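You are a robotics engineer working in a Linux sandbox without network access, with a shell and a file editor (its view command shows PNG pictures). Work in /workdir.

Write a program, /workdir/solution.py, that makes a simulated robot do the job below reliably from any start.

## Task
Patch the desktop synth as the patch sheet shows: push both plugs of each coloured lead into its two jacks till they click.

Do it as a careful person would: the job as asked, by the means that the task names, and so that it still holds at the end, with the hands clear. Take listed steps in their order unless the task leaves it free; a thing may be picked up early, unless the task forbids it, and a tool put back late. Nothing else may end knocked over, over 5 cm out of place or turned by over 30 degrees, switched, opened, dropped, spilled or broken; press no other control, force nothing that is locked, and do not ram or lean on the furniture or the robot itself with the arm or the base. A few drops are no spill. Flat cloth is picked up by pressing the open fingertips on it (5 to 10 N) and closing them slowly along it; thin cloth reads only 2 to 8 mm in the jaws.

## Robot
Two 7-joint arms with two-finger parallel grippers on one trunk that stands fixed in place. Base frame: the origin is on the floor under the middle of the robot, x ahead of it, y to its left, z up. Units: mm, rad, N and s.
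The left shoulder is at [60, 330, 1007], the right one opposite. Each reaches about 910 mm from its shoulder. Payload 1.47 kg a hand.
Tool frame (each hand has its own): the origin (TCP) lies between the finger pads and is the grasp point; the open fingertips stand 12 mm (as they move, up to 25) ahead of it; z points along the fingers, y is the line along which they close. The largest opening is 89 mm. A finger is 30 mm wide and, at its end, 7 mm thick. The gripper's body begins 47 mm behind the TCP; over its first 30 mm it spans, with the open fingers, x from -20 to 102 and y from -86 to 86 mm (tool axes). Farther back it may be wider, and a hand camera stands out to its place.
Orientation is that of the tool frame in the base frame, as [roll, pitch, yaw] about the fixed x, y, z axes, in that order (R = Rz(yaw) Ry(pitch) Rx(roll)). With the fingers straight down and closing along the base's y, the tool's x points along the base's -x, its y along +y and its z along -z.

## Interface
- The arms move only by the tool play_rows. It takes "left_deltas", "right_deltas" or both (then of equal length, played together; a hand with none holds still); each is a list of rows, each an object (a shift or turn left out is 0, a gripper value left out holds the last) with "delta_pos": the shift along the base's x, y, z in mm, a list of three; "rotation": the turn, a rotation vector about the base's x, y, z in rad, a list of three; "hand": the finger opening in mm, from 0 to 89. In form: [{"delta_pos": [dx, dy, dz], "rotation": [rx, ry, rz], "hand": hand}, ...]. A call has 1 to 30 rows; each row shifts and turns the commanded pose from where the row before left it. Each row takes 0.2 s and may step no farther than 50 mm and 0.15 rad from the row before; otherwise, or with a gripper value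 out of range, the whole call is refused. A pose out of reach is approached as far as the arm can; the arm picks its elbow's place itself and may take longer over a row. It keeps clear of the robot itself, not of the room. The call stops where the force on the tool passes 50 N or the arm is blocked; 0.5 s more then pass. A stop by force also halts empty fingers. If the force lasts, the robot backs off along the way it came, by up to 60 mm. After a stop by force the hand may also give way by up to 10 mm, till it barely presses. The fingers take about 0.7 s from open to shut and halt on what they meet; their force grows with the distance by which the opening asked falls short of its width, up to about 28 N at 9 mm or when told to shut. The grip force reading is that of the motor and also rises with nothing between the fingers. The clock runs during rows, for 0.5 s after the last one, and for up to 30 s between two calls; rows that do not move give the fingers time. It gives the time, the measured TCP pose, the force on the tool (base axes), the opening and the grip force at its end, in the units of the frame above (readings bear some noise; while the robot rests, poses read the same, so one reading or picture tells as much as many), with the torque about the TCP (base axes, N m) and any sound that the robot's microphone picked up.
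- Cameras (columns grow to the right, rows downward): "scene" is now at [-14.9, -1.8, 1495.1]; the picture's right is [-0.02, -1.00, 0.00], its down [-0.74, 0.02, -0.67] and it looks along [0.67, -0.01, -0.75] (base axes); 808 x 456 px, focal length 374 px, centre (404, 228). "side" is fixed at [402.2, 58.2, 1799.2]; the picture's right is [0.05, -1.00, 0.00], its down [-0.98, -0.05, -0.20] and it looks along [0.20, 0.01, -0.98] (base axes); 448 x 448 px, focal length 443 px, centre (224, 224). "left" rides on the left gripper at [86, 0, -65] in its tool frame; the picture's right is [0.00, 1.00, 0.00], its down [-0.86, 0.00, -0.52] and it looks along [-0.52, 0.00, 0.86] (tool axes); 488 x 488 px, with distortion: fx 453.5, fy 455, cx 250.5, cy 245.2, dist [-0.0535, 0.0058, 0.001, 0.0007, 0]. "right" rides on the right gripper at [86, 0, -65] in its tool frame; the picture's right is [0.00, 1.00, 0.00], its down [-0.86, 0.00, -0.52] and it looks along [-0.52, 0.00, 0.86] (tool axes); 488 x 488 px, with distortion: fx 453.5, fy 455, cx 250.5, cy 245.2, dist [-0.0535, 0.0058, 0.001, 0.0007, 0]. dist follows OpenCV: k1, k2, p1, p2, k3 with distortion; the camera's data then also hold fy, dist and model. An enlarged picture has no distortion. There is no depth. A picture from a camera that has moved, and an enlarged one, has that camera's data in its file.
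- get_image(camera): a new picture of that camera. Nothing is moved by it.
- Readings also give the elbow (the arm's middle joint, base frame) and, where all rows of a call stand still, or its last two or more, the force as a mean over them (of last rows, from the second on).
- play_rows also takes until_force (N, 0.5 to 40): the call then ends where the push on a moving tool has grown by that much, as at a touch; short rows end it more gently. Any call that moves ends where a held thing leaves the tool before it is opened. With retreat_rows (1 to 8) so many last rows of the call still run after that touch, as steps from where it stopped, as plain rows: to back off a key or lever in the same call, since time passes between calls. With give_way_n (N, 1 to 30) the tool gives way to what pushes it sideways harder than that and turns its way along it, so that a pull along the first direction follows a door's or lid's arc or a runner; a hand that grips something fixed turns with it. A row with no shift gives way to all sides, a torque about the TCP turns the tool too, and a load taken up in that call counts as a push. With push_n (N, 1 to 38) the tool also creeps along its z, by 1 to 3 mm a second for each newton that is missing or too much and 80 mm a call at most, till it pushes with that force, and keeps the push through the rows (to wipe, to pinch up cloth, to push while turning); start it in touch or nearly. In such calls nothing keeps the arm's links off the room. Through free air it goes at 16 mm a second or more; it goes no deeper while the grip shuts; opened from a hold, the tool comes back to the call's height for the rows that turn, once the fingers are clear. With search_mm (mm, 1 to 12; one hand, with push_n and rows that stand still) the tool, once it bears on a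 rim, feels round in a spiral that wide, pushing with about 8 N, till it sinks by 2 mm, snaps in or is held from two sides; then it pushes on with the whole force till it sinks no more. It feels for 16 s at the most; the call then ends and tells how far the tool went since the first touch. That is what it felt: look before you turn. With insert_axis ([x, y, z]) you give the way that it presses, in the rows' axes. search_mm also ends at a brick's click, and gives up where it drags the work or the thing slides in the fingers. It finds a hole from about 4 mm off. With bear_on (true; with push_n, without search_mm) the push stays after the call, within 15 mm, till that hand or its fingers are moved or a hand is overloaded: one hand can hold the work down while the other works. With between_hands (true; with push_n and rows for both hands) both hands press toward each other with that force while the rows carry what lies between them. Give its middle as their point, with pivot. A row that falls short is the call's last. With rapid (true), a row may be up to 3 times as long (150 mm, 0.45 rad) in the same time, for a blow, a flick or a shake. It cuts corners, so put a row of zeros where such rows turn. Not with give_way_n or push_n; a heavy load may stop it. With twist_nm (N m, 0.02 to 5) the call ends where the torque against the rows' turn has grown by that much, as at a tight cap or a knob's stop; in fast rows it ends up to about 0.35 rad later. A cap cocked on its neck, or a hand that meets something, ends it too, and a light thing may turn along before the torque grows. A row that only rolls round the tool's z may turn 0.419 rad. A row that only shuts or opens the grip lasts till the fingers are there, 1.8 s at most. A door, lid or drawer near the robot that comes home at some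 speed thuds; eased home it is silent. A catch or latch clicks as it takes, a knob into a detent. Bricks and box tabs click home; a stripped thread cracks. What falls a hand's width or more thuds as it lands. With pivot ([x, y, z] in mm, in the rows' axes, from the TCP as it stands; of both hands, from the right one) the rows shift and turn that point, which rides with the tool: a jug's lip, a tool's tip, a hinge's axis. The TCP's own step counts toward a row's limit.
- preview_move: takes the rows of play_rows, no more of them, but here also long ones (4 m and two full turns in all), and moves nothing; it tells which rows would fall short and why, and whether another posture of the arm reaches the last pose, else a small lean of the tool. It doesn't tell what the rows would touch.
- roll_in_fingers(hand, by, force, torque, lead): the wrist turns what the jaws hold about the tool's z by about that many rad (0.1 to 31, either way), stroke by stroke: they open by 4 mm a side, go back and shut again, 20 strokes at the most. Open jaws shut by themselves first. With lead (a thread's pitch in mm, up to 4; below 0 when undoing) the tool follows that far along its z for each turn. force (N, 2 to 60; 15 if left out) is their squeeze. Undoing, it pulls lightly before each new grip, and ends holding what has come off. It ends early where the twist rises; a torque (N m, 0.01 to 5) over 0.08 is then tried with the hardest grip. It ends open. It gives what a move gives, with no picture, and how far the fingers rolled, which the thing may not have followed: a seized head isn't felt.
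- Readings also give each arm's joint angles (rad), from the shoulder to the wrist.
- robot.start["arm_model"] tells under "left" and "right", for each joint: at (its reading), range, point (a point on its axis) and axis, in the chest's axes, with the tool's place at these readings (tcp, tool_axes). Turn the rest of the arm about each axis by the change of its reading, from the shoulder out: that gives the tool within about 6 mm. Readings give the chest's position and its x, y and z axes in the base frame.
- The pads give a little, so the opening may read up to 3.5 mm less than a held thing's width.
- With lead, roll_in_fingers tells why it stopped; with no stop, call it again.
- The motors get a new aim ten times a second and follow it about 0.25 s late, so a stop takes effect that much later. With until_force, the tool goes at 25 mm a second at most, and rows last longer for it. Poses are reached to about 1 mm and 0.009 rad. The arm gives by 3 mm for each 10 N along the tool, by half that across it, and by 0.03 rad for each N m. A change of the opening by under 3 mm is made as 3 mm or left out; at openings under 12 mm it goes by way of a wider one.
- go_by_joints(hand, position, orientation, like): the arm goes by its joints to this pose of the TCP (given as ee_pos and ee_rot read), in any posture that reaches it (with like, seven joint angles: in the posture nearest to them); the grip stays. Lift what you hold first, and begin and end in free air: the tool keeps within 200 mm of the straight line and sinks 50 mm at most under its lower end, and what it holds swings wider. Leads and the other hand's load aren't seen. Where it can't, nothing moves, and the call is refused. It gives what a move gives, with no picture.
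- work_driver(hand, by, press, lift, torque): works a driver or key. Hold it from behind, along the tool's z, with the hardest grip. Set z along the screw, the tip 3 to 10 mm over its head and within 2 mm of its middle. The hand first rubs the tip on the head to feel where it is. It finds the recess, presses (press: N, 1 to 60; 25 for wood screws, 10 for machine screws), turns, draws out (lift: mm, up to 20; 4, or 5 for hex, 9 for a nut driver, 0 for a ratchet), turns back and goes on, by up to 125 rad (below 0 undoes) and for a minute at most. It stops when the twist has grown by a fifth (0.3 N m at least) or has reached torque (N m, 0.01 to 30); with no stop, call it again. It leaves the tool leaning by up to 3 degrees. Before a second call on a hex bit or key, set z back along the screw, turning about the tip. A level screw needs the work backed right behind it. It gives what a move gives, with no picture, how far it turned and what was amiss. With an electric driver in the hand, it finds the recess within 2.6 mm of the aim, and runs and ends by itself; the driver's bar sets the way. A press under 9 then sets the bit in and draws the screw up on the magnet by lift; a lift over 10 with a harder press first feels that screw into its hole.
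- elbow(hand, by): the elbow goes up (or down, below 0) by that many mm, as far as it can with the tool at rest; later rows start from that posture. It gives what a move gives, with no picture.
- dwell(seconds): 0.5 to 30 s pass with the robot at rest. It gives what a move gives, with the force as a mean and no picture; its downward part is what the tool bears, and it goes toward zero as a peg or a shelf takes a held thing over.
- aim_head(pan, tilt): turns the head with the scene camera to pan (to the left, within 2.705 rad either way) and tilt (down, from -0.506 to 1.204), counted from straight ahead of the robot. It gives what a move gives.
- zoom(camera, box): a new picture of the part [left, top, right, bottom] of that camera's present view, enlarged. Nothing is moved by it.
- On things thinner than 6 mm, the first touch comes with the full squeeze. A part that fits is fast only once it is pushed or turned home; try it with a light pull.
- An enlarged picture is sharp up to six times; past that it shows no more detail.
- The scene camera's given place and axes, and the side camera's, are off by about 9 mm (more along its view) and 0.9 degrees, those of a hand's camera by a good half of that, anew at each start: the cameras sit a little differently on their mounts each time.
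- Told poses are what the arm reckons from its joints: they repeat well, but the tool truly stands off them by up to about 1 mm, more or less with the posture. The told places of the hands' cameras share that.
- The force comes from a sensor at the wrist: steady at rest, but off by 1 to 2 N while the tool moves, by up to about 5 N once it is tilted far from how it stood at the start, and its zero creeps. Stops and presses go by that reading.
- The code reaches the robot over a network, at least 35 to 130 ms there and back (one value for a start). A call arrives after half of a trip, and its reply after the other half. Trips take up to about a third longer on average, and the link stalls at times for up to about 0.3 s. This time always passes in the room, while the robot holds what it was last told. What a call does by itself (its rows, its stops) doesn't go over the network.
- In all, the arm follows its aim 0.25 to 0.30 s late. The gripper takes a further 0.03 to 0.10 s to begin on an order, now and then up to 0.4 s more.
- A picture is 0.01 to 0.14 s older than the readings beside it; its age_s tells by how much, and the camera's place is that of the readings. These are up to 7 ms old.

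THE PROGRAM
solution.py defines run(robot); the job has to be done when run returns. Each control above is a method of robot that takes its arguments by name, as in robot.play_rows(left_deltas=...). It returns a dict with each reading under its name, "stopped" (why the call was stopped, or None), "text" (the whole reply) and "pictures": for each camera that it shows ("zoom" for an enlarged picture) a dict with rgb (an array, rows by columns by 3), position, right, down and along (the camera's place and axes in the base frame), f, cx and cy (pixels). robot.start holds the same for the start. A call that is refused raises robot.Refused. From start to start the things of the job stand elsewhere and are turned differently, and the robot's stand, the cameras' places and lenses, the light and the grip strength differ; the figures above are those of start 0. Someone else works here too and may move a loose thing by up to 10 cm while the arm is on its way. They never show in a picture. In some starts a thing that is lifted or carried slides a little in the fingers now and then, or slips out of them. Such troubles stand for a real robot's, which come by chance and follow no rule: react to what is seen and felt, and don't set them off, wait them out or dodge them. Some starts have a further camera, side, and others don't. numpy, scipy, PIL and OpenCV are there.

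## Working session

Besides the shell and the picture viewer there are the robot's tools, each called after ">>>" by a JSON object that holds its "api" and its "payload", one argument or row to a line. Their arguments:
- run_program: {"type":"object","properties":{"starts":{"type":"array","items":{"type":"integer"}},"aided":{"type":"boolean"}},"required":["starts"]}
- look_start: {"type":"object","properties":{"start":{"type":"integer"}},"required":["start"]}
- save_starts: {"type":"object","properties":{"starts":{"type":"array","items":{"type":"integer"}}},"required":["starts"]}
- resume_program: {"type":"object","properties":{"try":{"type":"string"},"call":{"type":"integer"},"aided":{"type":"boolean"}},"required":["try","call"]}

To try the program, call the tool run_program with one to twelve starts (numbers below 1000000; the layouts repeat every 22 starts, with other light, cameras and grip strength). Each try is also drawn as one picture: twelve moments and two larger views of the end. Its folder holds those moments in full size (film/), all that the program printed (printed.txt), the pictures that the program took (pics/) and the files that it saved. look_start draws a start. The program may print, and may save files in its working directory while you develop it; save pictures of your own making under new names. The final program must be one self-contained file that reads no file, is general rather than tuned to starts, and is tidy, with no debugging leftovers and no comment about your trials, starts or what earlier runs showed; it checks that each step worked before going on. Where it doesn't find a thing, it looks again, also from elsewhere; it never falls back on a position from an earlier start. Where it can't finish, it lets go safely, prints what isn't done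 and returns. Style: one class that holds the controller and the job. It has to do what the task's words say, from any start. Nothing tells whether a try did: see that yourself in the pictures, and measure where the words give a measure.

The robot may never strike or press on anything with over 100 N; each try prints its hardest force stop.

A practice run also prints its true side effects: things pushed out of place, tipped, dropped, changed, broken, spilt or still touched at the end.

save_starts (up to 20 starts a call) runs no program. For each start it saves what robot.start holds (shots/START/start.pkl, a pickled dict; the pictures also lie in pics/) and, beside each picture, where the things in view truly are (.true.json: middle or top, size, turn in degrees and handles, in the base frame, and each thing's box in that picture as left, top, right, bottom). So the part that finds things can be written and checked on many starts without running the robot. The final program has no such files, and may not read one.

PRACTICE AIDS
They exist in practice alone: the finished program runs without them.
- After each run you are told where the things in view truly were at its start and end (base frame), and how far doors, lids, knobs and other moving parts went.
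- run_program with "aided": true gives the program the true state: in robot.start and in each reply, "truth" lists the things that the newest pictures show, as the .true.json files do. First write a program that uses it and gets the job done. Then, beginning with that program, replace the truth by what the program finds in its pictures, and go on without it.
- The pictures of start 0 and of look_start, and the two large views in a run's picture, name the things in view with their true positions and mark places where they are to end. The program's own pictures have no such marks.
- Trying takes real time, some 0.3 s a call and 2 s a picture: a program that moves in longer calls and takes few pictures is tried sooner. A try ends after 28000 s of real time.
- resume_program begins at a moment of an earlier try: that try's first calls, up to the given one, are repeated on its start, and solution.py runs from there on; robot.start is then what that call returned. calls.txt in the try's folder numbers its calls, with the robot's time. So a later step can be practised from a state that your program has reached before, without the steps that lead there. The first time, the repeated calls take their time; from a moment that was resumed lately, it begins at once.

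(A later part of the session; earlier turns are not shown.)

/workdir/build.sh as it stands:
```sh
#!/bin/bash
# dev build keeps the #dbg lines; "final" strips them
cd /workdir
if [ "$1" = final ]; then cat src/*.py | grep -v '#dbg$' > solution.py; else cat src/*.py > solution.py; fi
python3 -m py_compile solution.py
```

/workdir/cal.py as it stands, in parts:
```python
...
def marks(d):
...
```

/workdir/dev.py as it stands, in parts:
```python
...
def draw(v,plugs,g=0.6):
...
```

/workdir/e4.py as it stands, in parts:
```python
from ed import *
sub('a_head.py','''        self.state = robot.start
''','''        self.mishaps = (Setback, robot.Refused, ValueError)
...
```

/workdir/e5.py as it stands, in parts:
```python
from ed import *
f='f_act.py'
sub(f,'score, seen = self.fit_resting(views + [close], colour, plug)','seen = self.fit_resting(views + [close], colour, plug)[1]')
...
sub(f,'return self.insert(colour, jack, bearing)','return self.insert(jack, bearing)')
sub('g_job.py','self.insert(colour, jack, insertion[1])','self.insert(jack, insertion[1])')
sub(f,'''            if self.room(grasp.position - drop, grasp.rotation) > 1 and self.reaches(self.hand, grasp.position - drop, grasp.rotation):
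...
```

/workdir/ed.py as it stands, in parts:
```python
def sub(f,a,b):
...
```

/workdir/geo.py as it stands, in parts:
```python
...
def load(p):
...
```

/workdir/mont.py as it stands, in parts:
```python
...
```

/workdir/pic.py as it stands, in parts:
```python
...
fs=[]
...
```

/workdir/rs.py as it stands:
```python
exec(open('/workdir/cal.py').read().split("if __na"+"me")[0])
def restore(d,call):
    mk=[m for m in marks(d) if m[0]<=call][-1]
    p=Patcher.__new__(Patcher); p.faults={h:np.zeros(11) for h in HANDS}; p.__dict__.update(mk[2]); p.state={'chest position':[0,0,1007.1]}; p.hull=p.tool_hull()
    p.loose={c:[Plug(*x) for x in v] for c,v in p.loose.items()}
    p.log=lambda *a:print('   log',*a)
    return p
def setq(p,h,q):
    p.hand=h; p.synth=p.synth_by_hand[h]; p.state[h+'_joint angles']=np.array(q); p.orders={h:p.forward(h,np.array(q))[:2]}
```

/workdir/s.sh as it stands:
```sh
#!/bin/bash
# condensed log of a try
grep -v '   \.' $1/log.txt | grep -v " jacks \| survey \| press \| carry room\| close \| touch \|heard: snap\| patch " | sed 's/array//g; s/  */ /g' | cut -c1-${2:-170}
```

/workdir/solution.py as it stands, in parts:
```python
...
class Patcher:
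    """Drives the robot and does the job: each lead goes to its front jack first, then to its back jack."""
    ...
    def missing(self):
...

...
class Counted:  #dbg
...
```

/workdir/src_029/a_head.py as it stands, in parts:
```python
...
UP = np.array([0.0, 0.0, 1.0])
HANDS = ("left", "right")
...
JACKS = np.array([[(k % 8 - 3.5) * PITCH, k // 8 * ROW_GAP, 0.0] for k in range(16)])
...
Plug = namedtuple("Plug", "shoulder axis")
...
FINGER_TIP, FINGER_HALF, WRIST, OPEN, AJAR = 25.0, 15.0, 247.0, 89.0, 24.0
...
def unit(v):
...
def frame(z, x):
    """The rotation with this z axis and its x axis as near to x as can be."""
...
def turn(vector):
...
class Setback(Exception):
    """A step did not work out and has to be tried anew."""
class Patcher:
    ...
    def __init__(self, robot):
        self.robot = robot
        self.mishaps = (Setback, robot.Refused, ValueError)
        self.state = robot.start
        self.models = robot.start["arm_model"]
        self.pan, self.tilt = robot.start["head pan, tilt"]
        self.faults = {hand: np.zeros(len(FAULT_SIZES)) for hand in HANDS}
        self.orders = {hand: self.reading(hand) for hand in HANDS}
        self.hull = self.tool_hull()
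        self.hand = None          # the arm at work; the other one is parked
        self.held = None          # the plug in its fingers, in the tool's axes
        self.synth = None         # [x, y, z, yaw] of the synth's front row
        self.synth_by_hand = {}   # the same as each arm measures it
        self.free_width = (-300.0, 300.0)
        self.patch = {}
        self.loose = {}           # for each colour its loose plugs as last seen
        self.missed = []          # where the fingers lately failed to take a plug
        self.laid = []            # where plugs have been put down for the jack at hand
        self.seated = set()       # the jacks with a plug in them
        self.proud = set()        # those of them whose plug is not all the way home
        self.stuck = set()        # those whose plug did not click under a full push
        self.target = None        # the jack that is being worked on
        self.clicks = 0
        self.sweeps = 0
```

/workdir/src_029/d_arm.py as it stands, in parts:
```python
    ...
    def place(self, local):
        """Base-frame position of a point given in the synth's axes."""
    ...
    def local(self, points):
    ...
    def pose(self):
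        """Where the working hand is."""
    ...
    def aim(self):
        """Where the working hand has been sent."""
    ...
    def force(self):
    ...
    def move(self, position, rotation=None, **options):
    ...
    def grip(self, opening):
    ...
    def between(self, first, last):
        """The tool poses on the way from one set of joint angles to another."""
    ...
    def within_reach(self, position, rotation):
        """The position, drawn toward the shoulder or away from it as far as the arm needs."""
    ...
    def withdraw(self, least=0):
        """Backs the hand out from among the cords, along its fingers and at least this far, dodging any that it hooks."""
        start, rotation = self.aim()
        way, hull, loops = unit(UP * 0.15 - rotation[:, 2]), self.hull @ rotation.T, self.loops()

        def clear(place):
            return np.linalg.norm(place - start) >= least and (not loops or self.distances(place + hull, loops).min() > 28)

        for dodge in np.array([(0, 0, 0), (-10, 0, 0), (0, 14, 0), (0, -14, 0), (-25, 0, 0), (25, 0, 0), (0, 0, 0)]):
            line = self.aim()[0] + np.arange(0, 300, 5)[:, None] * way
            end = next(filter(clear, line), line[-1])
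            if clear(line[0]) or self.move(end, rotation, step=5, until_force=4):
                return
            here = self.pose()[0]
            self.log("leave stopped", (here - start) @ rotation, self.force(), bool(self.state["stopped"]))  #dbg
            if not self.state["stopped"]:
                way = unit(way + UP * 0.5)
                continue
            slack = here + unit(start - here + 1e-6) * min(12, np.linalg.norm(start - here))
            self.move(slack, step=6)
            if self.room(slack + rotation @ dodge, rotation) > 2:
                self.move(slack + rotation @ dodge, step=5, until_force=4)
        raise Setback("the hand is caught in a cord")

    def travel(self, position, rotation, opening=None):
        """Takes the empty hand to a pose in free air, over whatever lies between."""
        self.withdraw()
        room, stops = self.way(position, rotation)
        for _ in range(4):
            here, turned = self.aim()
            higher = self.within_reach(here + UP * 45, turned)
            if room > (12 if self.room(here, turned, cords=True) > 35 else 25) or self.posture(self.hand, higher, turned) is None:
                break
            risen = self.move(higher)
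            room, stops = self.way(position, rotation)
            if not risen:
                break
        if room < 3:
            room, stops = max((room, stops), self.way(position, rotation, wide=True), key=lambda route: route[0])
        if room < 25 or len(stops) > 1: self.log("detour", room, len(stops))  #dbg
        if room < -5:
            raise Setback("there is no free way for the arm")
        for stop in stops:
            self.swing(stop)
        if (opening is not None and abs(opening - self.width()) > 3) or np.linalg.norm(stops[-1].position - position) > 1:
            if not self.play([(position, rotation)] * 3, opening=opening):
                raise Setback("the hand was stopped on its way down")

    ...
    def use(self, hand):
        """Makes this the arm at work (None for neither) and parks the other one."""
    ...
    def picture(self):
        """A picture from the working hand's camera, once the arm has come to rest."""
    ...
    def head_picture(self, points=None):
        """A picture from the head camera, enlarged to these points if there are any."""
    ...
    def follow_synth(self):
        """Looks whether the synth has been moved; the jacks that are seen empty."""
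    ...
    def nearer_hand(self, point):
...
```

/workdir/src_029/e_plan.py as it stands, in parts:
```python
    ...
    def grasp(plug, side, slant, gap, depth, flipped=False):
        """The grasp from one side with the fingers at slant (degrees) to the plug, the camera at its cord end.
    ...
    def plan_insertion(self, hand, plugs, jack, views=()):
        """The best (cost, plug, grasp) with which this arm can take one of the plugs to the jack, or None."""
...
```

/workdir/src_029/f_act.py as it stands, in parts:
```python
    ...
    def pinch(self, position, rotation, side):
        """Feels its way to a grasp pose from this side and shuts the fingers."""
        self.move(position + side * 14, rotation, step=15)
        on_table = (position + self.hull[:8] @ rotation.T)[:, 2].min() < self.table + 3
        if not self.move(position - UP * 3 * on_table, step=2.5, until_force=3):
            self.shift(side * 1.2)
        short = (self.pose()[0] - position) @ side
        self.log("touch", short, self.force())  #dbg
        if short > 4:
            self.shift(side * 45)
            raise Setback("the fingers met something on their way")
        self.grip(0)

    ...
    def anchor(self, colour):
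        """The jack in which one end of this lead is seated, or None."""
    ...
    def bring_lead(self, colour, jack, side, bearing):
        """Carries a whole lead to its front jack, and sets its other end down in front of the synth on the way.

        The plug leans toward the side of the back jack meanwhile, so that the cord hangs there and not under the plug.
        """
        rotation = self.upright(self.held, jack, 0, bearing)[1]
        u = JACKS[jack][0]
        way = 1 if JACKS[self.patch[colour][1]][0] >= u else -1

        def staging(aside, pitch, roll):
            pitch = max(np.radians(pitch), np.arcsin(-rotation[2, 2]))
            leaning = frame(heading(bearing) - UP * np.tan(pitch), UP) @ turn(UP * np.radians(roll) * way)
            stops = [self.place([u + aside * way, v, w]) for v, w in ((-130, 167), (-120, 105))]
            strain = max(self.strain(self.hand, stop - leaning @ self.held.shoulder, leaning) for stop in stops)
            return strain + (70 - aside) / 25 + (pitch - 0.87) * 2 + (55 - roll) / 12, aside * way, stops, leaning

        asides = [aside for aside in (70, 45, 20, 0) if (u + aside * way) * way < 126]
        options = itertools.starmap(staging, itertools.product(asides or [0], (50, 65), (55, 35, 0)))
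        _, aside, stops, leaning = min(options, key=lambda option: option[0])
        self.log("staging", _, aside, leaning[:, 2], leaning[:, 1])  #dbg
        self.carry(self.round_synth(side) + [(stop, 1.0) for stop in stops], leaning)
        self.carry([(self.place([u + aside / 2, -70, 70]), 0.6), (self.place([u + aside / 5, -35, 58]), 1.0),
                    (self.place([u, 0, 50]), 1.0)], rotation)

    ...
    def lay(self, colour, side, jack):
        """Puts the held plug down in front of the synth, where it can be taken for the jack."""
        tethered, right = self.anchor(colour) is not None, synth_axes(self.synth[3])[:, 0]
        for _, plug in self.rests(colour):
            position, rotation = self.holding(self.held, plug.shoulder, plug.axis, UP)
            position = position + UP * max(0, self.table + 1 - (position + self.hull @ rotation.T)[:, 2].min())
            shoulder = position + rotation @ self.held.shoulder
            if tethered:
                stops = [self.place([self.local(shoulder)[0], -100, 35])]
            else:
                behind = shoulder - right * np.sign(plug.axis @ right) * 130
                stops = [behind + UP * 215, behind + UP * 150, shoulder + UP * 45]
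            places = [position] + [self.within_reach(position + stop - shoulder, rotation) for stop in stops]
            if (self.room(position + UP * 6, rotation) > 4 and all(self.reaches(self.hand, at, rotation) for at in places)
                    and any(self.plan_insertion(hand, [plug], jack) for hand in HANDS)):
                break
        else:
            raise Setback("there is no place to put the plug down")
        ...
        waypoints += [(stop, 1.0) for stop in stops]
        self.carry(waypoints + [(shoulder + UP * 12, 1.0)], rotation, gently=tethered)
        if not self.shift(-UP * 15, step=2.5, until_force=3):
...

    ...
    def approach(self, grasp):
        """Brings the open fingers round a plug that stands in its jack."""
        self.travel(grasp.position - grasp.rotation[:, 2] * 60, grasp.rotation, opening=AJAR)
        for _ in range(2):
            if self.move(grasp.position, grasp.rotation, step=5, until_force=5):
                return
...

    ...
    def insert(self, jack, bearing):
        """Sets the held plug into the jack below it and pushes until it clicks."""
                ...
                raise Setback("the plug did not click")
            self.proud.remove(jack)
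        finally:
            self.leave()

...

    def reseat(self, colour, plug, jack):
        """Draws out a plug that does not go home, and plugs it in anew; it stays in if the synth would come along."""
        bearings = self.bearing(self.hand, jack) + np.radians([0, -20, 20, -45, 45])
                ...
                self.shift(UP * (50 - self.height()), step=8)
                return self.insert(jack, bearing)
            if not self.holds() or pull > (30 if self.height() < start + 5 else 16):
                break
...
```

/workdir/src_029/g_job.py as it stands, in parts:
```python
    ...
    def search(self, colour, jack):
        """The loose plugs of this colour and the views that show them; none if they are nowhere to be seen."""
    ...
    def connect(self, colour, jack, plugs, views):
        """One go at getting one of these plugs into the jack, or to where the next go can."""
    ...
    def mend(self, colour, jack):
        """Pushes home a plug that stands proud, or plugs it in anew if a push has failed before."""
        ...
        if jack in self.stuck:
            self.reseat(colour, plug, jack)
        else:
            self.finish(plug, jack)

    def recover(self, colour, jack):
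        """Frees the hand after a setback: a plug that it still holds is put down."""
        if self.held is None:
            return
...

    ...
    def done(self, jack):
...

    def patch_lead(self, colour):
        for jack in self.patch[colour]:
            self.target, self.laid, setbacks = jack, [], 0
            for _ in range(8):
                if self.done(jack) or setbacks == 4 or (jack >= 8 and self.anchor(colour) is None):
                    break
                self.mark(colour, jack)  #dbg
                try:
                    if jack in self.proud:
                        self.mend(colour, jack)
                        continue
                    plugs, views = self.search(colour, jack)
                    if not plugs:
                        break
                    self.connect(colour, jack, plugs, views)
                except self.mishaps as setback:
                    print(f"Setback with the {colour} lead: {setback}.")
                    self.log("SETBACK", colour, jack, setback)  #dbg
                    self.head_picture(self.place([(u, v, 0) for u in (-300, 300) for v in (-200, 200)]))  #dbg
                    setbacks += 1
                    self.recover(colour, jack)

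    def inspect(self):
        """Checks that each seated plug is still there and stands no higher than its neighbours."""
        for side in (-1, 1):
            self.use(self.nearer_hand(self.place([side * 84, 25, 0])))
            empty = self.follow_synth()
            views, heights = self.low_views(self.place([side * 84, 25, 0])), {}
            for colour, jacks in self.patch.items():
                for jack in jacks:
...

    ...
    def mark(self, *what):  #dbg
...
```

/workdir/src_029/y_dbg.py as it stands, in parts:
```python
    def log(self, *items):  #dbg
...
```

```bash
cd /workdir && ./s.sh runs/029_start83 200 | awk '$1>1280' | grep -v " found \| sight \| follow \| detour \|inspect \| peck \| gauge\| hover\|standing" | head -120
```

```text
 1304.6 #832 top grip 6.8
 1326.3 #851 SETBACK pink 15 the plug did not click
 1326.3 #853 ==== pink 15
 1345.7 #866 mend 0.87 [-0.34 -0.43 3.12] True
 1406.3 #912 top grip 7.2
 1425.5 #928 SETBACK pink 15 the plug did not click
 1425.5 #930 ==== pink 15
 1444.7 #943 mend 0.85 [-0.56 -0.34 3.11] True
 1505.5 #989 top grip 7.2
 1526.0 #1006 SETBACK pink 15 the plug did not click
 1526.0 #1008 ==== pink 15
 1545.7 #1021 mend 0.87 [-0.49 -0.3 3.05] True
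 1609.4 #1066 ==== blue 3
 1637.3 #1083 confirmed blue 0.98 [-272.96 39.2 -51.37] [-0.92 0.39 -0. ] 1
 1637.3 #1083 confirmed blue 0.96 [-232.89 21.88 -51.9 ] [-0.92 0.39 -0. ] 2
 1637.3 #1083 plan left shift 0.0 [-272.96 39.2 -51.37] [-0. 0. 1.] [-15.79 -0. 17.24] 115.0 24.0 False
 1650.0 #1091 grip 14.0 [-16.6 -0. 17.35] -114.88 16.0
 1650.0 #1091 lay at [ -34.59 -111.34 -51. ] [-0.43 0.9 0. ]
 1663.4 #1097 ==== blue 3
 1685.4 #1112 confirmed blue 0.99 [-44.75 -97.39 -49.4 ] [ 0.14 0.99 -0. ] 1
 1685.4 #1112 plan right direct 0.41 [-44.75 -97.39 -49.4 ] [0. 0. 1.] [-14.36 -0. 33.33] 57.0 24.0 False
 1697.0 #1120 grip 14.0 [-13.51 -0. 34.56] -57.05 12.5
 1697.0 #1120 staging 2.0 70 [ 0.41 0.11 -0.91] [-0.56 -0.75 -0.35]
 1761.4 #1162 top grip 7.2
 1770.5 #1172 leave stopped [ 0.4 -1.45 -7.23] [ 0.7 1.2 -1.3] True
 1774.5 #1175 leave stopped [ 1.07 0.57 -10.81] [ 1.2 1.1 -0.1] True
 1780.7 #1178 ==== blue 14
 1841.9 #1222 confirmed blue 0.77 [123.59 -48.47 -50.76] [-0.11 -0.99 0. ] 1
 1841.9 #1222 plan right shift 6.42 [123.59 -48.47 -50.76] [-0.89 -0.33 0.32] None None 16.0 False
 1853.7 #1229 drag 3.2 [ -0. -60. 0.] 51.0
 1860.5 #1233 ==== blue 14
 1879.2 #1246 confirmed blue 0.98 [113.06 -58.11 -50.8 ] [-0.29 -0.96 -0. ] 1
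 1879.2 #1246 plan right shift 3.67 [113.06 -58.11 -50.8 ] [-0.12 0.04 0.99] [13.81 0. 42. ] 130.0 16.0 False
 1891.9 #1254 grip 0.0 [13.45 0. 42.65] -129.97 0.0
 1894.7 #1258 ==== blue 14
 1915.4 #1272 confirmed blue 0.99 [112.31 -56.76 -51.11] [-0.27 -0.96 0. ] 1
 1915.4 #1272 plan right shift 6.42 [112.31 -56.76 -51.11] [-0.99 -0.11 -0.06] None None 16.0 False
 1928.3 #1279 drag 3.2 [ -0. -60. 0.] 51.0
 1934.8 #1283 ==== blue 14
 1954.4 #1296 confirmed blue 0.98 [108.47 -58.56 -50.51] [-0.3 -0.96 -0. ] 1
 1954.4 #1296 plan right shift 4.6 [108.47 -58.56 -50.51] [-0.12 0.04 0.99] [17.23 -0. 33.96] 115.0 16.0 False
 1967.8 #1304 grip 0.0 [17.47 0. 34.99] -115.03 0.0
 1970.6 #1308 ==== blue 14
 1992.1 #1322 confirmed blue 1.0 [107.63 -57.43 -51.08] [-0.28 -0.96 -0. ] 1
 1992.1 #1322 plan right shift 8.84 [107.63 -57.43 -51.08] [-0.1 -0.97 0.24] None None 16.0 False
 2005.7 #1329 drag 2.8 [ -0. -60. 0.] 51.0
 2013.3 #1333 ==== blue 14
 2034.2 #1347 confirmed blue 0.98 [113.65 -77.88 -51.2 ] [-0.61 -0.8 0. ] 1
 2034.2 #1347 plan right shift 0.3 [113.65 -77.88 -51.2 ] [-0.1 0.07 0.99] [-16.3 0. 18.32] 115.0 24.0 False
 2046.1 #1355 grip 14.0 [-16.97 0. 19.54] -114.82 11.0
 2046.1 #1355 lay at [-21. -72. -34.] [-0.7 -0.08 -0.71]
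 2064.2 #1359 ==== blue 14
 2083.7 #1373 confirmed blue 1.0 [ 4.78 -130.95 -50.71] [-1. 0.03 0. ] 1
 2083.7 #1373 plan right shift 0.0 [ 4.78 -130.95 -50.71] [ 0. -0. 1.] [-19. 0. 18.3] 90.0 24.0 False
 2094.5 #1381 grip 13.6 [-19.16 -0. 18.69] -89.96 26.0
 2094.5 #1381 lay at [-46. -77. -34.] [-0.71 0.12 -0.69]
 2109.1 #1385 ==== blue 14
 2128.6 #1398 confirmed blue 0.93 [ 34.01 -60.33 -36.54] [-0.45 -0.57 -0.68] 1
 2128.6 #1398 plan right direct 1.37 [ 34.01 -60.33 -36.54] [-0.87 0.13 0.47] [-4.45 0. 33.15] 42.0 24.0 False
 2137.8 #1405 grip 0.0 [-3.99 0. 33.24] -41.35 17.5
 2140.2 #1409 ==== inspection 0
 2163.9 #1425 PROUD set() -1.06
 2186.3 #1440 PROUD set() -0.5
 2186.3 #1440 ==== blue 14
 2203.1 #1452 confirmed blue 1.0 [ 50.28 -86.19 -50.82] [-0.79 -0.6 -0.14] 1
 2203.1 #1452 plan right shift 0.0 [ 50.28 -86.19 -50.82] [-0.11 -0.08 0.99] [-17.77 0. 18.79] 102.0 24.0 False
 2215.8 #1460 grip 14.0 [-16.41 0. 15.57] -109.81 26.5
 2215.8 #1460 lay at [-21. -72. -34.] [-0.7 -0.08 -0.71]
 2234.2 #1465 ==== blue 14
 2253.9 #1479 confirmed blue 1.0 [ -32.89 -129.59 -49.27] [-0.93 0.37 -0. ] 1
 2253.9 #1479 plan right shift 0.0 [ -32.89 -129.59 -49.27] [-0. 0. 1.] [-19. 0. 16.] 90.0 24.0 False
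 2264.8 #1487 grip 14.0 [-18.55 0. 17.12] -89.96 26.5
 2264.8 #1487 lay at [-46. -77. -34.] [-0.71 0.12 -0.69]
 2279.7 #1492 ==== blue 14
 2283.4 #1493 NOTE r 0 joints off [-0.63 -0.5 -0.12] F [1.4, 1.4, 0.4] q [ 0.4 -0.34 -0.01 2.57 -0.01 0.02 0.01] ['heard: thud']
 2299.2 #1505 confirmed blue 0.98 [ -18.64 -133.21 -50.89] [-0.98 0.12 -0.17] 1
 2299.2 #1505 plan right direct 2.65 [ -18.64 -133.21 -50.89] [-0.17 0.02 0.98] [-17.07 -0. 30.02] 65.0 24.0 False
 2308.9 #1512 grip 14.0 [-16.99 -0. 29.84] -65.07 18.5
 2345.4 #1525 sweep stopped 150 [ -6.73 -13.09 31.08] [1.6 2.8 2.6]
 2347.7 #1527 sweep stopped 210 [ 0.78 -3.98 34.22] [2. 4.1 3. ]
 2351.9 #1530 sweep stopped 330 [ 3.62 3.94 29.1 ] [1.8 2. 1.5]
 2408.9 #1582 top grip 2.8
 2425.9 #1600 leave stopped [ 1.56 -2.74 -49.79] [-0.9 3.4 0.4] True
 2433.8 #1603 SETBACK blue 14 the plug did not click
 2433.8 #1605 ==== blue 14
 2438.1 #1606 NOTE r 0 joints off [-0.23 -0.29 -0.22] F [1.4, 1.5, 0.3] q [ 0.39 -0.34 0.01 2.57 0.01 0.02 -0.01] ['heard: thud']
 2454.6 #1618 mend 0.0 [ 0. 0. -2.] True
 2454.6 #1618 SETBACK blue 14 the plug is not seen in its jack
 2454.6 #1620 ==== blue 14
 2472.5 #1632 confirmed blue 0.92 [ 35.51 -99.55 -50.09] [-0.49 0.87 0. ] 1
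 2472.5 #1632 plan right shift 0.0 [ 35.51 -99.55 -50.09] [ 0. -0. 1.] [-17.52 0. 17.61] 102.0 24.0 False
 2484.2 #1640 grip 14.0 [-17.8 0. 17.54] -101.79 27.0
 2484.2 #1640 lay at [ 4. -72. -34.] [-0.67 -0.27 -0.69]
 2498.5 #1644 ==== blue 14
 2502.1 #1646 NOTE r 0 joints off [-0.03 -0.09 0.08] F [1.5, 1.6, 0.4] q [ 0.37 -0.34 0.04 2.57 0.08 0.02 -0.06] ['heard: thud']
 2518.2 #1658 confirmed blue 0.77 [ 62.82 -79.78 -50.67] [-0.85 -0.53 -0. ] 1
 2518.2 #1658 plan right shift 0.0 [ 62.82 -79.78 -50.67] [-0. -0. 1.] [-15.79 0. 17.24] 115.0 24.0 False
 2528.0 #1666 SETBACK blue 14 the fingers met something on their way
 2528.0 #1668 ==== blue 14
 2548.5 #1682 confirmed blue 0.95 [ 63.85 -86.51 -50.58] [-0.92 -0.4 -0. ] 1
 2548.5 #1682 plan right shift 0.12 [ 63.85 -86.51 -50.58] [-0.05 0.11 0.99] [-25.59 0. 17.13] 102.0 24.0 False
 2563.5 #1690 grip 1.6 [-25.9 0. 18.15] -102.04 19.0
 2566.3 #1694 ==== inspection 0
 2587.5 #1709 PROUD {3} -0.51
 2611.2 #1724 PROUD {3} -0.11
 2611.2 #1724 ==== blue 3
 2627.7 #1737 mend 0.86 [0.46 0.04 9.34] False
 2637.2 #1742 top grip 7.6
 2657.3 #1761 ==== blue 3
 2674.9 #1775 mend 0.77 [ 0.35 -0.16 0.46] True
 2687.5 #1784 NOTE r 1 {} off [0.5 0.44 6.49] F [-3.2, 0.1, -0.6] q [ 0.9 0.65 -0.39 2.31 0.2 -0.8 0.22] ['heard: pop']
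 2734.7 #1821 top grip 8.0
 2746.1 #1831 ==== blue 14
 2764.4 #1844 confirmed blue 0.83 [ 17.96 -87.38 -50.42] [-0.99 0.11 -0. ] 1
 2764.4 #1844 plan right shift 0.0 [ 17.96 -87.38 -50.42] [-0. 0. 1.] [-17.52 0. 17.61] 102.0 24.0 False
 2774.1 #1852 SETBACK blue 14 the fingers met something on their way
 2774.1 #1854 ==== blue 14
 2795.2 #1868 confirmed blue 0.93 [ 35.97 -96.53 -50.6 ] [-1. 0.08 0. ] 1
 2795.2 #1868 plan right shift 0.0 [ 35.97 -96.53 -50.6 ] [ 0. -0. 1.] [-17.52 0. 17.61] 102.0 24.0 False
 2805.6 #1876 grip 14.0 [-17.4 0. 17.9] -102.05 27.5
```

```bash
cd /workdir && COLS=4 SC=0.8 python3 pic.py runs/029_start83 1175 1200 1254 1304 1373 1405 1665 1690 && ./s.sh runs/029_start83 140 | awk '$1>2805' | grep -E "plan|lay at|grip|SETBACK|drag|heard" | head -30; sed -n '/#1172 /,/#1178 /p' runs/029_start83/log.txt | cut -c1-150
```

```text
['runs/029_start83/pics/1202_right.png', 'runs/029_start83/pics/1266_right.png', 'runs/029_start83/pics/1317_right.png', 'runs/029_start83/pics/1367_right.png', 'runs/029_start83/pics/1441_right.png', 'runs/029_start83/pics/1470_right.png', 'runs/029_start83/pics/1732_right.png', 'runs/029_start83/pics/1756_right.png']
 2805.6 #1876 grip 14.0 [-17.4 0. 17.9] -102.05 27.5
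 2805.6 #1876 lay at [-46. -72. -34.] [-0.71 0.12 -0.69]
 1770.5 #1172    . r 18 {'until_force': 4} off [ 53.63  16.57 -53.85] F [0.7, 1.2, -1.3] q [ 1.35  0.8  -1.07  2.29 -0.51 -0.61  1.07] stopped in row 
 1770.5 #1172 leave stopped [ 0.4  -1.45 -7.23] [ 0.7  1.2 -1.3] True
 1772.3 #1173    . r 2 {} off [ 0.7 -1.6  0.3] F [0.4, 1.2, -0.2] q [ 1.32  0.81 -1.05  2.26 -0.51 -0.61  1.07]  []
 1773.1 #1174    . r 1 {'until_force': 4} off [ 0.7  -1.7   0.21] F [0.5, 1.2, -0.1] q [ 1.32  0.81 -1.05  2.26 -0.51 -0.62  1.07]  []
 1774.5 #1175    . r 18 {'until_force': 4} off [ 51.83  13.97 -51.14] F [1.2, 1.1, -0.1] q [ 1.35  0.78 -1.07  2.3  -0.5  -0.61  1.05] stopped in row 
 1774.5 #1175 leave stopped [  1.07   0.57 -10.81] [ 1.2  1.1 -0.1] True
 1775.7 #1176    . r 2 {} off [ 0.9 -0.6  0.1] F [0.3, 0.9, 0.1] q [ 1.32  0.81 -1.04  2.26 -0.5  -0.61  1.06]  []
 1776.9 #1177    . r 3 {'until_force': 4} off [0.83 0.05 0.06] F [0.6, 1.2, 0.4] q [ 1.33  0.83 -1.04  2.28 -0.47 -0.64  1.05]  []
 1780.7 #1178    . r 16 {'until_force': 4} off [ 0.18 -0.14 -0.79] F [0.8, 1.4, 0.2] q [ 1.62  0.64 -1.29  2.51 -0.5  -0.59  1.  ]  []
```

View /workdir/v/a.png

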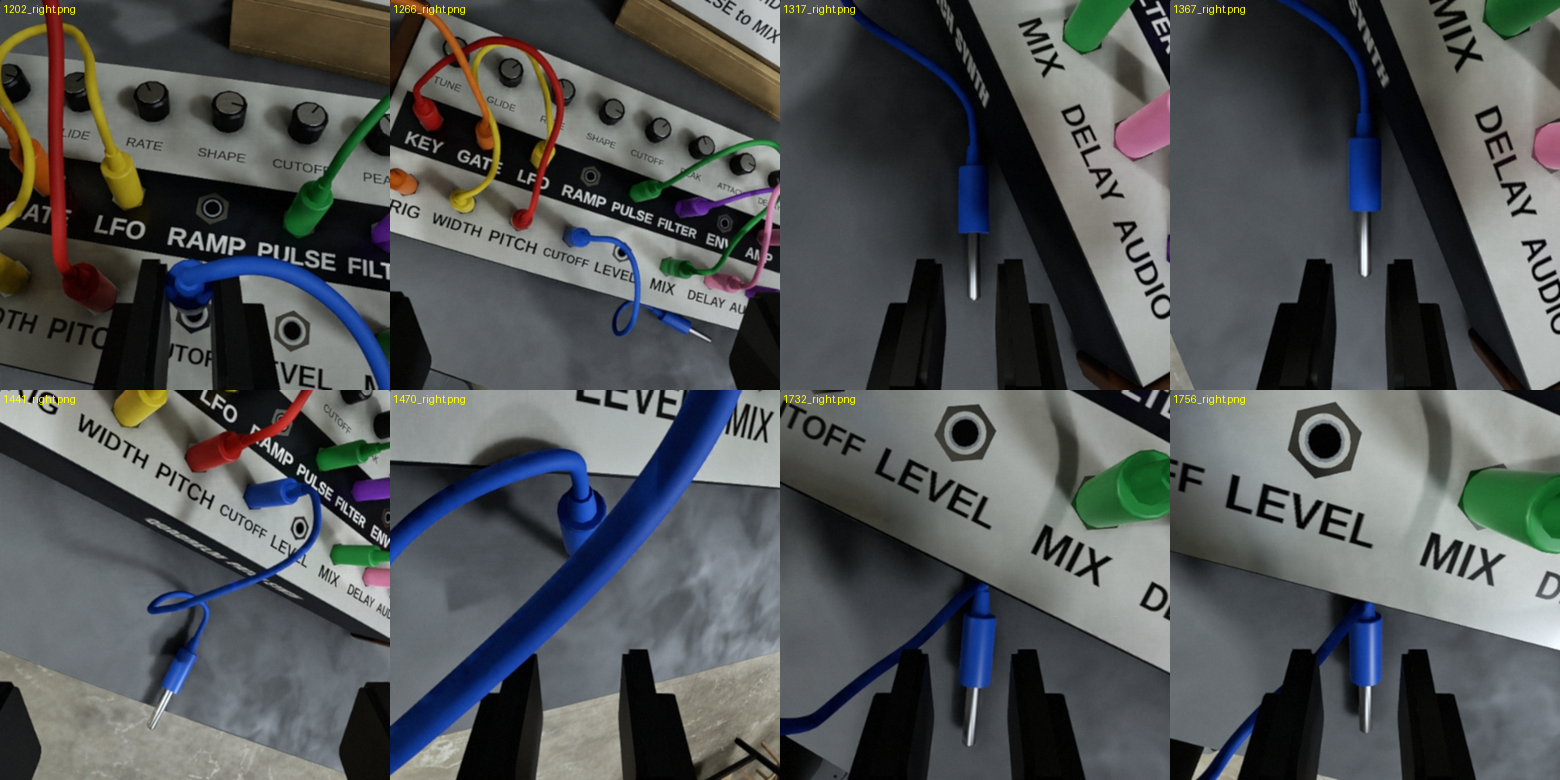

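```bash
cd /workdir && cat > seq.py <<'E'
import sys,re,collections
tot=collections.Counter()
for d in sys.argv[1:]:
    seqs=collections.OrderedDict(); key=None
    for l in open(d+'/log.txt'):
        t=l.split()
        if len(t)<4: continue
        if t[2]=='====':
            key=(t[3],int(t[4])); seqs.setdefault(key,[]); continue
        if key is None: continue
        s=seqs[key]
        if t[2]=='plan': s.append(t[3][0]+':'+t[4][0].upper())
        if t[2]=='drag': s.append('drag')
        if t[2]=='mend': s.append('mend'+('!' if t[-1]=='True' else ''))
        if t[2]=='lay':
            n=[float(x) for x in re.findall(r'-?\d+\.?\d*',' '.join(t[4:]))]; s.append('lean' if n[2]>-40 else 'flat')
        if t[2]=='SETBACK' and t[3]!='in': s.append('X('+' '.join(t[6:])[:16]+')')
    for (c,j),s in seqs.items():
        if c=='inspection': continue
        kind='back' if j>=8 else 'front'
        simple=len(s)==1
        tot[(kind,'simple' if simple else 'other')]+=1
        if j>=8 and not simple and 'start68' not in d: print(d[5:],c,j,' '.join(s)[:260])
print(tot)
E
python3 seq.py runs/026_* runs/029_*; grep -c "does not come out" runs/026_*/log.txt runs/029_*/log.txt | grep -v ":0"
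```

```text
026_start27 blue 14 l:D X(plug did not cli) mend! X(plug is not seen) l:S drag l:S lean l:D
026_start29 yellow 10 r:D X(plug did not cli) mend!
026_start31 purple 13 l:D X(plug did not cli) mend! X(plug is not seen) l:S lean l:D
026_start32 orange 9 r:D X(hand is caught i)
026_start34 blue 14 r:D mend mend! mend
026_start35 pink 15 r:S lean r:S lean X(lead caught on s) lean lean r:S lean r:S lean r:S drag r:S drag r:S X(plug is no longe) r:S X(fingers did not ) r:S lean r:S lean r:D
026_start37 pink 15 r:D X(plug did not cli) mend!
026_start39 blue 14 r:S drag r:S flat r:S flat r:S flat r:S lean r:S flat r:S flat r:S flat r:S flat r:S flat r:S flat r:S flat r:S flat r:S flat r:S flat r:S flat r:S flat r:S flat r:S flat r:S flat r:S flat r:S flat r:S flat r:S flat r:S flat r:S flat r:S flat r:S flat r:S flat
029_start80 orange 9 l:D X(hand is caught i)
029_start83 pink 15 r:D X(plug did not cli) mend! X(plug did not cli) mend! X(plug did not cli) mend!
029_start83 blue 14 r:S drag r:S X(fingers did not ) r:S drag r:S X(fingers did not ) r:S drag r:S lean r:S lean r:D X(fingers did not ) r:S lean r:S lean r:D X(plug did not cli) mend! X(plug is not seen) r:S lean r:S X(fingers met some) r:S X(fingers did not ) r:S X(fingers met 
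029_start84 pink 15 r:S X(is no place to p) r:S X(is no place to p) r:S X(is no place to p) r:S X(is no place to p) r:S X(is no place to p) r:S X(is no place to p) r:S X(is no place to p) r:S X(is no place to p) r:S X(is no place to p) r:S lean r:D
029_start87 pink 15 r:D X(plug did not cli) mend!
Counter({('back', 'simple'): 151, ('front', 'simple'): 137, ('front', 'other'): 31, ('back', 'other'): 14})
```

```bash
cd /workdir && cat mkexp.py; cat ed.py; grep -n "def restore" -A22 rs.py; grep -n "def plan_insertion" -A22 src/e_plan.py; grep -n "def bearing" -A8 src/e_plan.py
```

```text
"""mkexp.py EXPFILE : solution.py = dev build + experiment (which defines run); arm model embedded as MODEL"""
import sys,pickle,subprocess,json
import numpy as np
subprocess.run(['./build.sh'])
st=pickle.load(open('shots/0/start.pkl','rb'))
def plain(o):
    if isinstance(o,dict): return {k:plain(v) for k,v in o.items()}
    if isinstance(o,(list,tuple,np.ndarray)): return [plain(v) for v in o]
    return float(o) if isinstance(o,(np.floating,np.integer)) else o
n=sys.argv[2] if len(sys.argv)>2 else '0'
st=pickle.load(open(f'shots/{n}/start.pkl','rb'))
open('solution.py','a').write('\nMODEL=%r\nPAN=%r\n'%(plain(st['arm_model']),plain(st['head pan, tilt']))+open(sys.argv[1]).read())
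subprocess.run(['python3','-m','py_compile','solution.py'])
def sub(f,a,b):
    s=open('/workdir/src/'+f).read()
    assert s.count(a)==1,(f,a,s.count(a))
    open('/workdir/src/'+f,'w').write(s.replace(a,b))
def between(f,a,b,new):
    s=open('/workdir/src/'+f).read()
    i=s.index(a); j=s.index(b,i) if b else len(s)
    open('/workdir/src/'+f,'w').write(s[:i]+new+s[j:])
2:def restore(d,call):
3-    mk=[m for m in marks(d) if m[0]<=call][-1]
4-    p=Patcher.__new__(Patcher); p.faults={h:np.zeros(11) for h in HANDS}; p.__dict__.update(mk[2]); p.state={'chest position':[0,0,1007.1]}; p.hull=p.tool_hull()
5-    p.loose={c:[Plug(*x) for x in v] for c,v in p.loose.items()}
6-    p.log=lambda *a:print('   log',*a)
7-    return p
8-def setq(p,h,q):
9-    p.hand=h; p.synth=p.synth_by_hand[h]; p.state[h+'_joint angles']=np.array(q); p.orders={h:p.forward(h,np.array(q))[:2]}
112:    def plan_insertion(self, hand, plugs, jack, views=()):
113-        """The best (cost, plug, grasp) with which this arm can take one of the plugs to the jack, or None."""
114-        best, insertions = None, {}
115-        slants = (42, 50, 57, 65) if jack >= 8 else (50, 57, 65, 72, 79)
116-        for plug in plugs:
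117-            for cost, grasp in self.grasps(plug, slants, (4, -1, -6), (False,), views)[:60]:
118-                if cost >= POOR or (best is not None and cost >= best[0]):
119-                    break
120-                key = tuple(np.round(grasp.held.shoulder, 1))
121-                if key not in insertions:
122-                    insertions[key] = self.insertion(hand, grasp.held, jack)
123-                if insertions[key]:
124-                    cost += insertions[key][0] + 3 * self.twists(plugs, grasp, jack)
125-                    if (best is None or cost < best[0]) and self.can_take(hand, grasp):
126-                        best = (cost, plug, grasp)
127-        return best
128-
129-    def plan_shift(self, hand, colour, plugs, views):
130-        """The best (cost, plug, grasp) with which this arm can move one of the plugs at all, or None.
131-
132-        If need be it takes the cone, the pin or the cord; a grasp on the cord holds no plug.
133-        """
134-        options = []
42:    def bearing(self, hand, jack):
43-        """The direction in which the hand best points at a jack."""
44-        reach = self.place(JACKS[jack]) - self.shoulder(hand)
45-        return (np.arctan2(reach[1], reach[0]) + self.synth[3]) / 2
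46-
47-    def insertion(self, hand, held, jack):
48-        """The cheapest (cost, bearing) at which the held plug can be set into a jack, or None."""
49-        natural = self.bearing(hand, jack)
50-        options = []
```

```bash
cd /workdir && cat > e1.py <<'E'
from ed import *
sub('a_head.py','''        self.target = None ''','''        self.awkward = set()      # the colours whose leads may be tangled, and so are carried warily
        self.snagged = False      # whether a cord may hang on the working hand
        self.target = None ''')
sub('d_arm.py','''                way = unit(way + UP * 0.5)
                continue
''','''                way = unit(way + UP * 0.5)
                continue
            self.snagged = True
''')
sub('d_arm.py','''    def travel(self, position, rotation, opening=None):
        """Takes the empty hand to a pose in free air, over whatever lies between."""
        self.withdraw()
''','''    def shed(self):
        """Rises warily beyond the length of any cord; if one holds the hand, it goes back and tips the fingers down."""
        start, rotation = self.aim()
        for dip, roll in ((0, 0), (0.5, 0), (1, 0), (0.5, 1), (0.5, -1), (1, 0)):
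            turned = frame(rotation[:, 2] * (1 - dip) - UP * dip, rotation[:, 0]) @ turn(UP * roll)
            low, high = (self.within_reach(start + UP * max(1, self.synth[2] + w - start[2]), turned) for w in (150, 290))
            if self.move(low, turned, step=5, until_force=4) or not self.state["stopped"]:
                self.grip(OPEN)
                if self.move(high, turned, step=5, until_force=4) or not self.state["stopped"]:
                    self.snagged = False
                    return
            self.log("NOTE shed stopped", self.local(self.pose()[0]), self.force())  #dbg
            self.picture()  #dbg
            self.move(start, rotation, step=5, until_force=6, opening=AJAR)
        raise Setback("a cord hangs on the hand")

    def travel(self, position, rotation, opening=None):
        """Takes the empty hand to a pose in free air, over whatever lies between."""
        self.withdraw()
        if self.snagged:
            self.shed()
''')
sub('f_act.py','''        self.move(position + side * 14, rotation, step=15)
''','''        self.snagged = True
        self.move(position + side * 14, rotation, step=15)
''')
sub('f_act.py','''        self.travel(grasp.position - grasp.rotation[:, 2] * 60, grasp.rotation, opening=AJAR)
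''','''        self.travel(grasp.position - grasp.rotation[:, 2] * 60, grasp.rotation, opening=AJAR)
        self.snagged = True
''')
sub('f_act.py','''            self.proud.remove(jack)
        finally:''','''            self.proud.remove(jack)
            self.snagged = False
        finally:''')
sub('f_act.py','''[(stop, 1.0) for stop in stops], leaning)
''','''[(stop, 1.0) for stop in stops], leaning, gently=colour in self.awkward)
''')
sub('f_act.py','rotation, gently=tethered)','rotation, gently=tethered or colour in self.awkward)')
sub('f_act.py','''    def reseat(self, colour, plug, jack):
        """Draws out a plug that does not go home, and plugs it in anew; it stays in if the synth would come along."""''','''    def draw(self, colour, plug, jack):
        """Draws a plug out of its jack, unless the synth would come along; the bearing from which the hand holds it."""''')
sub('f_act.py','''                return self.insert(jack, bearing)
''','''                return bearing
''')
sub('g_job.py','''            self.reseat(colour, plug, jack)
''','''            self.insert(jack, self.draw(colour, plug, jack))
''')
sub('g_job.py','''    def recover(self, colour, jack):
        """Frees the hand after a setback: a plug that it still holds is put down."""
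''','''    def restart(self, colour, found):
        """Draws a lead's front plug and brings the whole lead anew, so that its other end comes to lie better."""
        front, back = self.patch[colour]
        self.use(self.nearer_hand(self.place(JACKS[front])))
        if back not in self.follow_synth() and not found:
            raise Setback("the other plug is not found")
        self.log("restart")  #dbg
        self.target = front
        self.awkward.add(colour)
        bearing = self.draw(colour, Plug(self.place(JACKS[front]), -UP), front)
        self.bring_lead(colour, front, UP, bearing)
        self.insert(front, bearing)

    def recover(self, colour, jack):
        """Frees the hand after a setback: a plug that it still holds is put down."""
        self.awkward.add(colour)
''')
between('g_job.py','    def patch_lead(self, colour):','    def inspect(self):','''    def patch_lead(self, colour):
        for jack in self.patch[colour]:
            self.laid, setbacks, goes = [], 0, 0
            for _ in range(10):
                if self.done(jack) or setbacks == 5 or (jack >= 8 and self.anchor(colour) is None):
                    break
                self.target = jack
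                self.mark(colour, jack)  #dbg
                try:
                    if jack in self.proud:
                        self.mend(colour, jack)
                        continue
                    plugs, views = self.search(colour, jack)
                    goes += 1
                    if jack >= 8 and self.hopeless(plugs, views, jack, goes):
                        goes = 0
                        self.restart(colour, bool(plugs))
                    elif plugs:
                        self.connect(colour, jack, plugs, views)
                    else:
                        break
                except self.mishaps as setback:
                    print(f"Setback with the {colour} lead: {setback}.")
                    self.log("SETBACK", colour, jack, setback)  #dbg
                    self.head_picture(self.place([(u, v, 0) for u in (-300, 300) for v in (-200, 200)]))  #dbg
                    setbacks += 1
                    self.recover(colour, self.target)

''')
E
python3 e1.py && grep -n "def confirmed" -A28 src/c_plug.py | head -50; grep -n "def read_sheet" -A30 src/b_see.py | tail -18
```

```text
158:    def confirmed(self, views, colour, plugs):
159-        """These plugs fitted to all views, best first, without the phantoms that two real ones make between them."""
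160-        def in_line(plug, other):
161-            eyes = np.array([view["eye"] for view in views])
162-            return np.linalg.norm(np.cross(middle_of(other) - eyes, unit(middle_of(plug) - eyes)), axis=1).min() < 9
163-
164-        kept = []
165-        for score, plug in self.distinct([self.fit_resting(views, colour, plug) for plug in plugs], 0.45):
166-            if score > 0.85 or not any(in_line(plug, other) for other in kept):
167-                kept.append(plug)
168-            self.log("confirmed", colour, score, self.local(plug.shoulder), plug.axis, len(kept))  #dbg
169-        return kept[:2 if self.anchor(colour) is None else 1]
170-
171-    def cord(self, views, colour, plug):
172-        """Points 4 mm apart along the cord from this plug on, as far as the views show it."""
173-        shades = [cv2.GaussianBlur(self.mask(view, colour), (0, 0), 2.5) for view in views]
174-        bends = np.array(list(itertools.product((-0.22, 0, 0.22), repeat=3)))
175-        paths, scores = self.spine(plug, -BARREL - CONE, 2.5 - BARREL - CONE)[None, ::-1], np.zeros(1)
176-        for _ in range(28):
177-            ahead = unit(paths[:, -1] - paths[:, -2])[:, None]
178-            steps = unit(ahead + bends)
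179-            points = paths[:, -1, None] + 4 * steps
180-            seen = np.mean([sample(shade, project(view, points)[0], 0.4) for shade, view in zip(shades, views)], 0)
181-            seen *= (self.distances(points, self.solids()) > -5) & (points[..., 2] > self.table - 3)
182-            totals = np.where(seen > 0.5, scores[:, None] + seen + 1.5 * (steps * ahead).sum(-1), -1).ravel()
183-            order = np.argsort(-totals)[:np.count_nonzero(totals > 0)]
184-            if not len(order):
185-                break
186-            points = points.reshape(-1, 3)
144-            value = sample(self.mask(view, colour) * view["value"], pixels)
145-            cover = cv2.filter2D(np.float32(value > 0), -1, band - beyond)
146-            dip = 1 - cv2.filter2D(value, -1, middle) / (cv2.filter2D(value, -1, band) + 1)
147-            score = np.where(cover > 0.65, cover * dip, 0)
148-            spots = []
149-            for _ in range(2):
150-                _, best, _, spot = cv2.minMaxLoc(score)
151-                cv2.circle(score, spot, 40, 0, -1)
152-                spots += [spot] * (best > 0.25)
153-            if len(spots) == 2:
154-                rings[colour] = sorted(spots, key=lambda spot: spot[1])
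155-        if len(rings) < len(COLOURS):
156-            return None
157-        rows = np.array(list(rings.values()), float).transpose(1, 0, 2)
158-        columns = []
159-        for row in rows:
160-            offsets = row[:, 0] - row[:, 0].min()
161-            steps = offsets / np.median(np.diff(np.sort(offsets)))
```

```bash
cd /workdir && cat > e2.py <<'E'
from ed import *
sub('g_job.py','''    def restart(self, colour, found):''','''    def hopeless(self, plugs, views, jack, goes):
        """Whether further goes at the loose end of a lead are unlikely to get it into the jack."""
        if not plugs or goes > 4:
            return True
        return goes > 2 and not any(self.plan_insertion(hand, plugs, jack, views) for hand in HANDS)

    def restart(self, colour, found):''')
E
python3 e2.py && ./build.sh && grep -n "def marks" -A12 *.py | head -20; ls exp*.py; cat $(ls -t exp*.py | head -1) | head -40
```

```text
cal.py:4:def marks(d):
cal.py-5-    f=open(d+'/marks.pkl','rb'); out=[]
cal.py-6-    while True:
cal.py-7-        try: out.append(pickle.load(f))
cal.py-8-        except EOFError: return out
cal.py-9-def shots(d):
cal.py-10-    """(call, kind, hand, q, file) of hand pictures"""
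cal.py-11-    calls=[l.split() for l in open(d+'/calls.txt') if l[0].isdigit()]
cal.py-12-    pics=sorted(glob.glob(d+'/pics/*.png'),key=lambda f:int(os.path.basename(f).split('_')[0]))
cal.py-13-    pics=[f for f in pics if not os.path.basename(f).startswith('000')]
cal.py-14-    nums=[int(c[0]) for c in calls if c[3] in('get_image','zoom')]
cal.py-15-    assert len(nums)==len(pics),(len(nums),len(pics))
cal.py-16-    q={}; qs={}; kinds={}
exp.py
def run(robot):
    b=B(robot); h='left'; b.arms=getarms(robot)
    D=frame([0,0,-1],[1,0,0])
    gj(b,'left',[380,480,1100],frame([0,0,-1],[1,0.4,0])); gj(b,'right',[380,-480,1100],frame([0,0,-1],[1,-0.4,0]))
    robot.get_image(camera='scene'); zoom_at(robot,'scene',[680,0,760],230)
    gj(b,'right',[480,-300,1000],frame([0.45,0.8,-0.4],[0,0,1]))
    t=[x for x in robot.start['truth']] if 'truth' in robot.start else None
    c=np.array([721.,286,737]); e=np.array([756.,288,737]); 
    if t:
        L=[x for x in t if x['name']=='blue patch lead'][0]; print(L); e=np.array(L['corners'][0]); 
    a=unit(c-e); sh=c+a*5
    R=frame([0,0,-1],-a); tcp=sh-a*21+UP*19.5
    gj(b,h,tcp+UP*130+[-30,0,0],R); robot.get_image(camera=h)
    b.go(h,tcp+UP*130+[-30,90,0],R,hand=26); robot.get_image(camera=h)
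    b.go(h,tcp+UP*60,R); robot.get_image(camera=h)
    b.go(h,tcp+UP*12,R); robot.get_image(camera=h)
    b.go(h,tcp-UP*8,R,step=3,until_force=3); brief(b,h,'touch %s'%tcp)
    b.go(h,b.pose(h)[0]+UP*1.0,R); b.grip(h,0); brief(b,h,'grip')
    robot.get_image(camera=h)
    p,R=b.pose(h); sh_t=R.T@(sh-p); sh_t[1]=0; print('shoulder in tool',sh_t)
    b.go(h,p+UP*230+[-60,0,0],R,step=25); robot.get_image(camera=h); print(b.last['left_joint angles'])
    J=jack(3,0); R2=frame([1,-0.2,0],UP)
    b.go(h,np.array([540,240,980])-R2@sh_t,R2,step=25); brief(b,h); print(b.last['left_joint angles'])
    robot.get_image(camera='right'); robot.get_image(camera=h)
    b.go(h,np.array([540,180,900])-R2@sh_t,R2,step=15); robot.get_image(camera='right')
    b.go(h,np.array([570,70,840])-R2@sh_t,R2,step=15); robot.get_image(camera='right')
    b.go(h,J+UP*38-R2@sh_t,R2,step=10); brief(b,h); print(b.last['left_joint angles'])
    robot.get_image(camera='right'); robot.get_image(camera=h)
    insert(b,h,J,R2,sh_t,R2[:,2])
    robot.get_image(camera=h); zoom_at(robot,'right',J,80)
    b.go(h,b.pose(h)[0]+UP*2); b.grip(h,24); brief(b,h)
    b.go(h,b.pose(h)[0]-R2[:,2]*60+UP*40,step=20); brief(b,h)
    robot.get_image(camera=h); robot.get_image(camera='right')
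    gj(b,h,[600,120,920],D); robot.get_image(camera=h)
    b.go(h,[600,40,920],D); robot.get_image(camera=h)
```

```bash
cd /workdir && cat > mkres.py <<'E'
"""mkres.py DIR MARKCALL BODYFILE : solution.py = dev build + restored state p + body"""
import sys,pickle,subprocess,base64
subprocess.run(['./build.sh'])
f=open(sys.argv[1]+'/marks.pkl','rb'); out=[]
while True:
    try: out.append(pickle.load(f))
    except EOFError: break
mk=[m for m in out if m[0]<=int(sys.argv[2])][-1]
print(mk[0],mk[1],mk[2]['seated'],mk[2]['proud'],mk[2]['stuck'],mk[2]['hand'])
body=''.join('    '+l for l in open(sys.argv[3]))
open('solution.py','a').write('''
def run(robot):
    import pickle,base64
    keep=pickle.loads(base64.b64decode(%r))
    robot=Counted(robot); robot.start=dict(robot.start); robot.start["arm_model"]=keep["models"]; robot.start["head pan, tilt"]=(keep["pan"],keep["tilt"])
    p=Patcher(robot); p.__dict__.update(keep); p.loose={c:[Plug(*x) for x in v] for c,v in p.loose.items()}
%s
'''%(base64.b64encode(pickle.dumps(mk[2])),body))
subprocess.run(['python3','-m','py_compile','solution.py'])
E
cat > body68.txt <<'E'
p.snagged=True
p.picture()
p.patch_lead("blue")
p.use(None)
p.head_picture(p.place([(u, v, 0) for u in (-300, 300) for v in (-200, 200)]))
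print(p.missing())
E
python3 mkres.py runs/029_start68 586 body68.txt
```

```text
586 ('blue', 14) {1, 3, 5, 7, 10, 12, 13, 14} {14} {14} left
```

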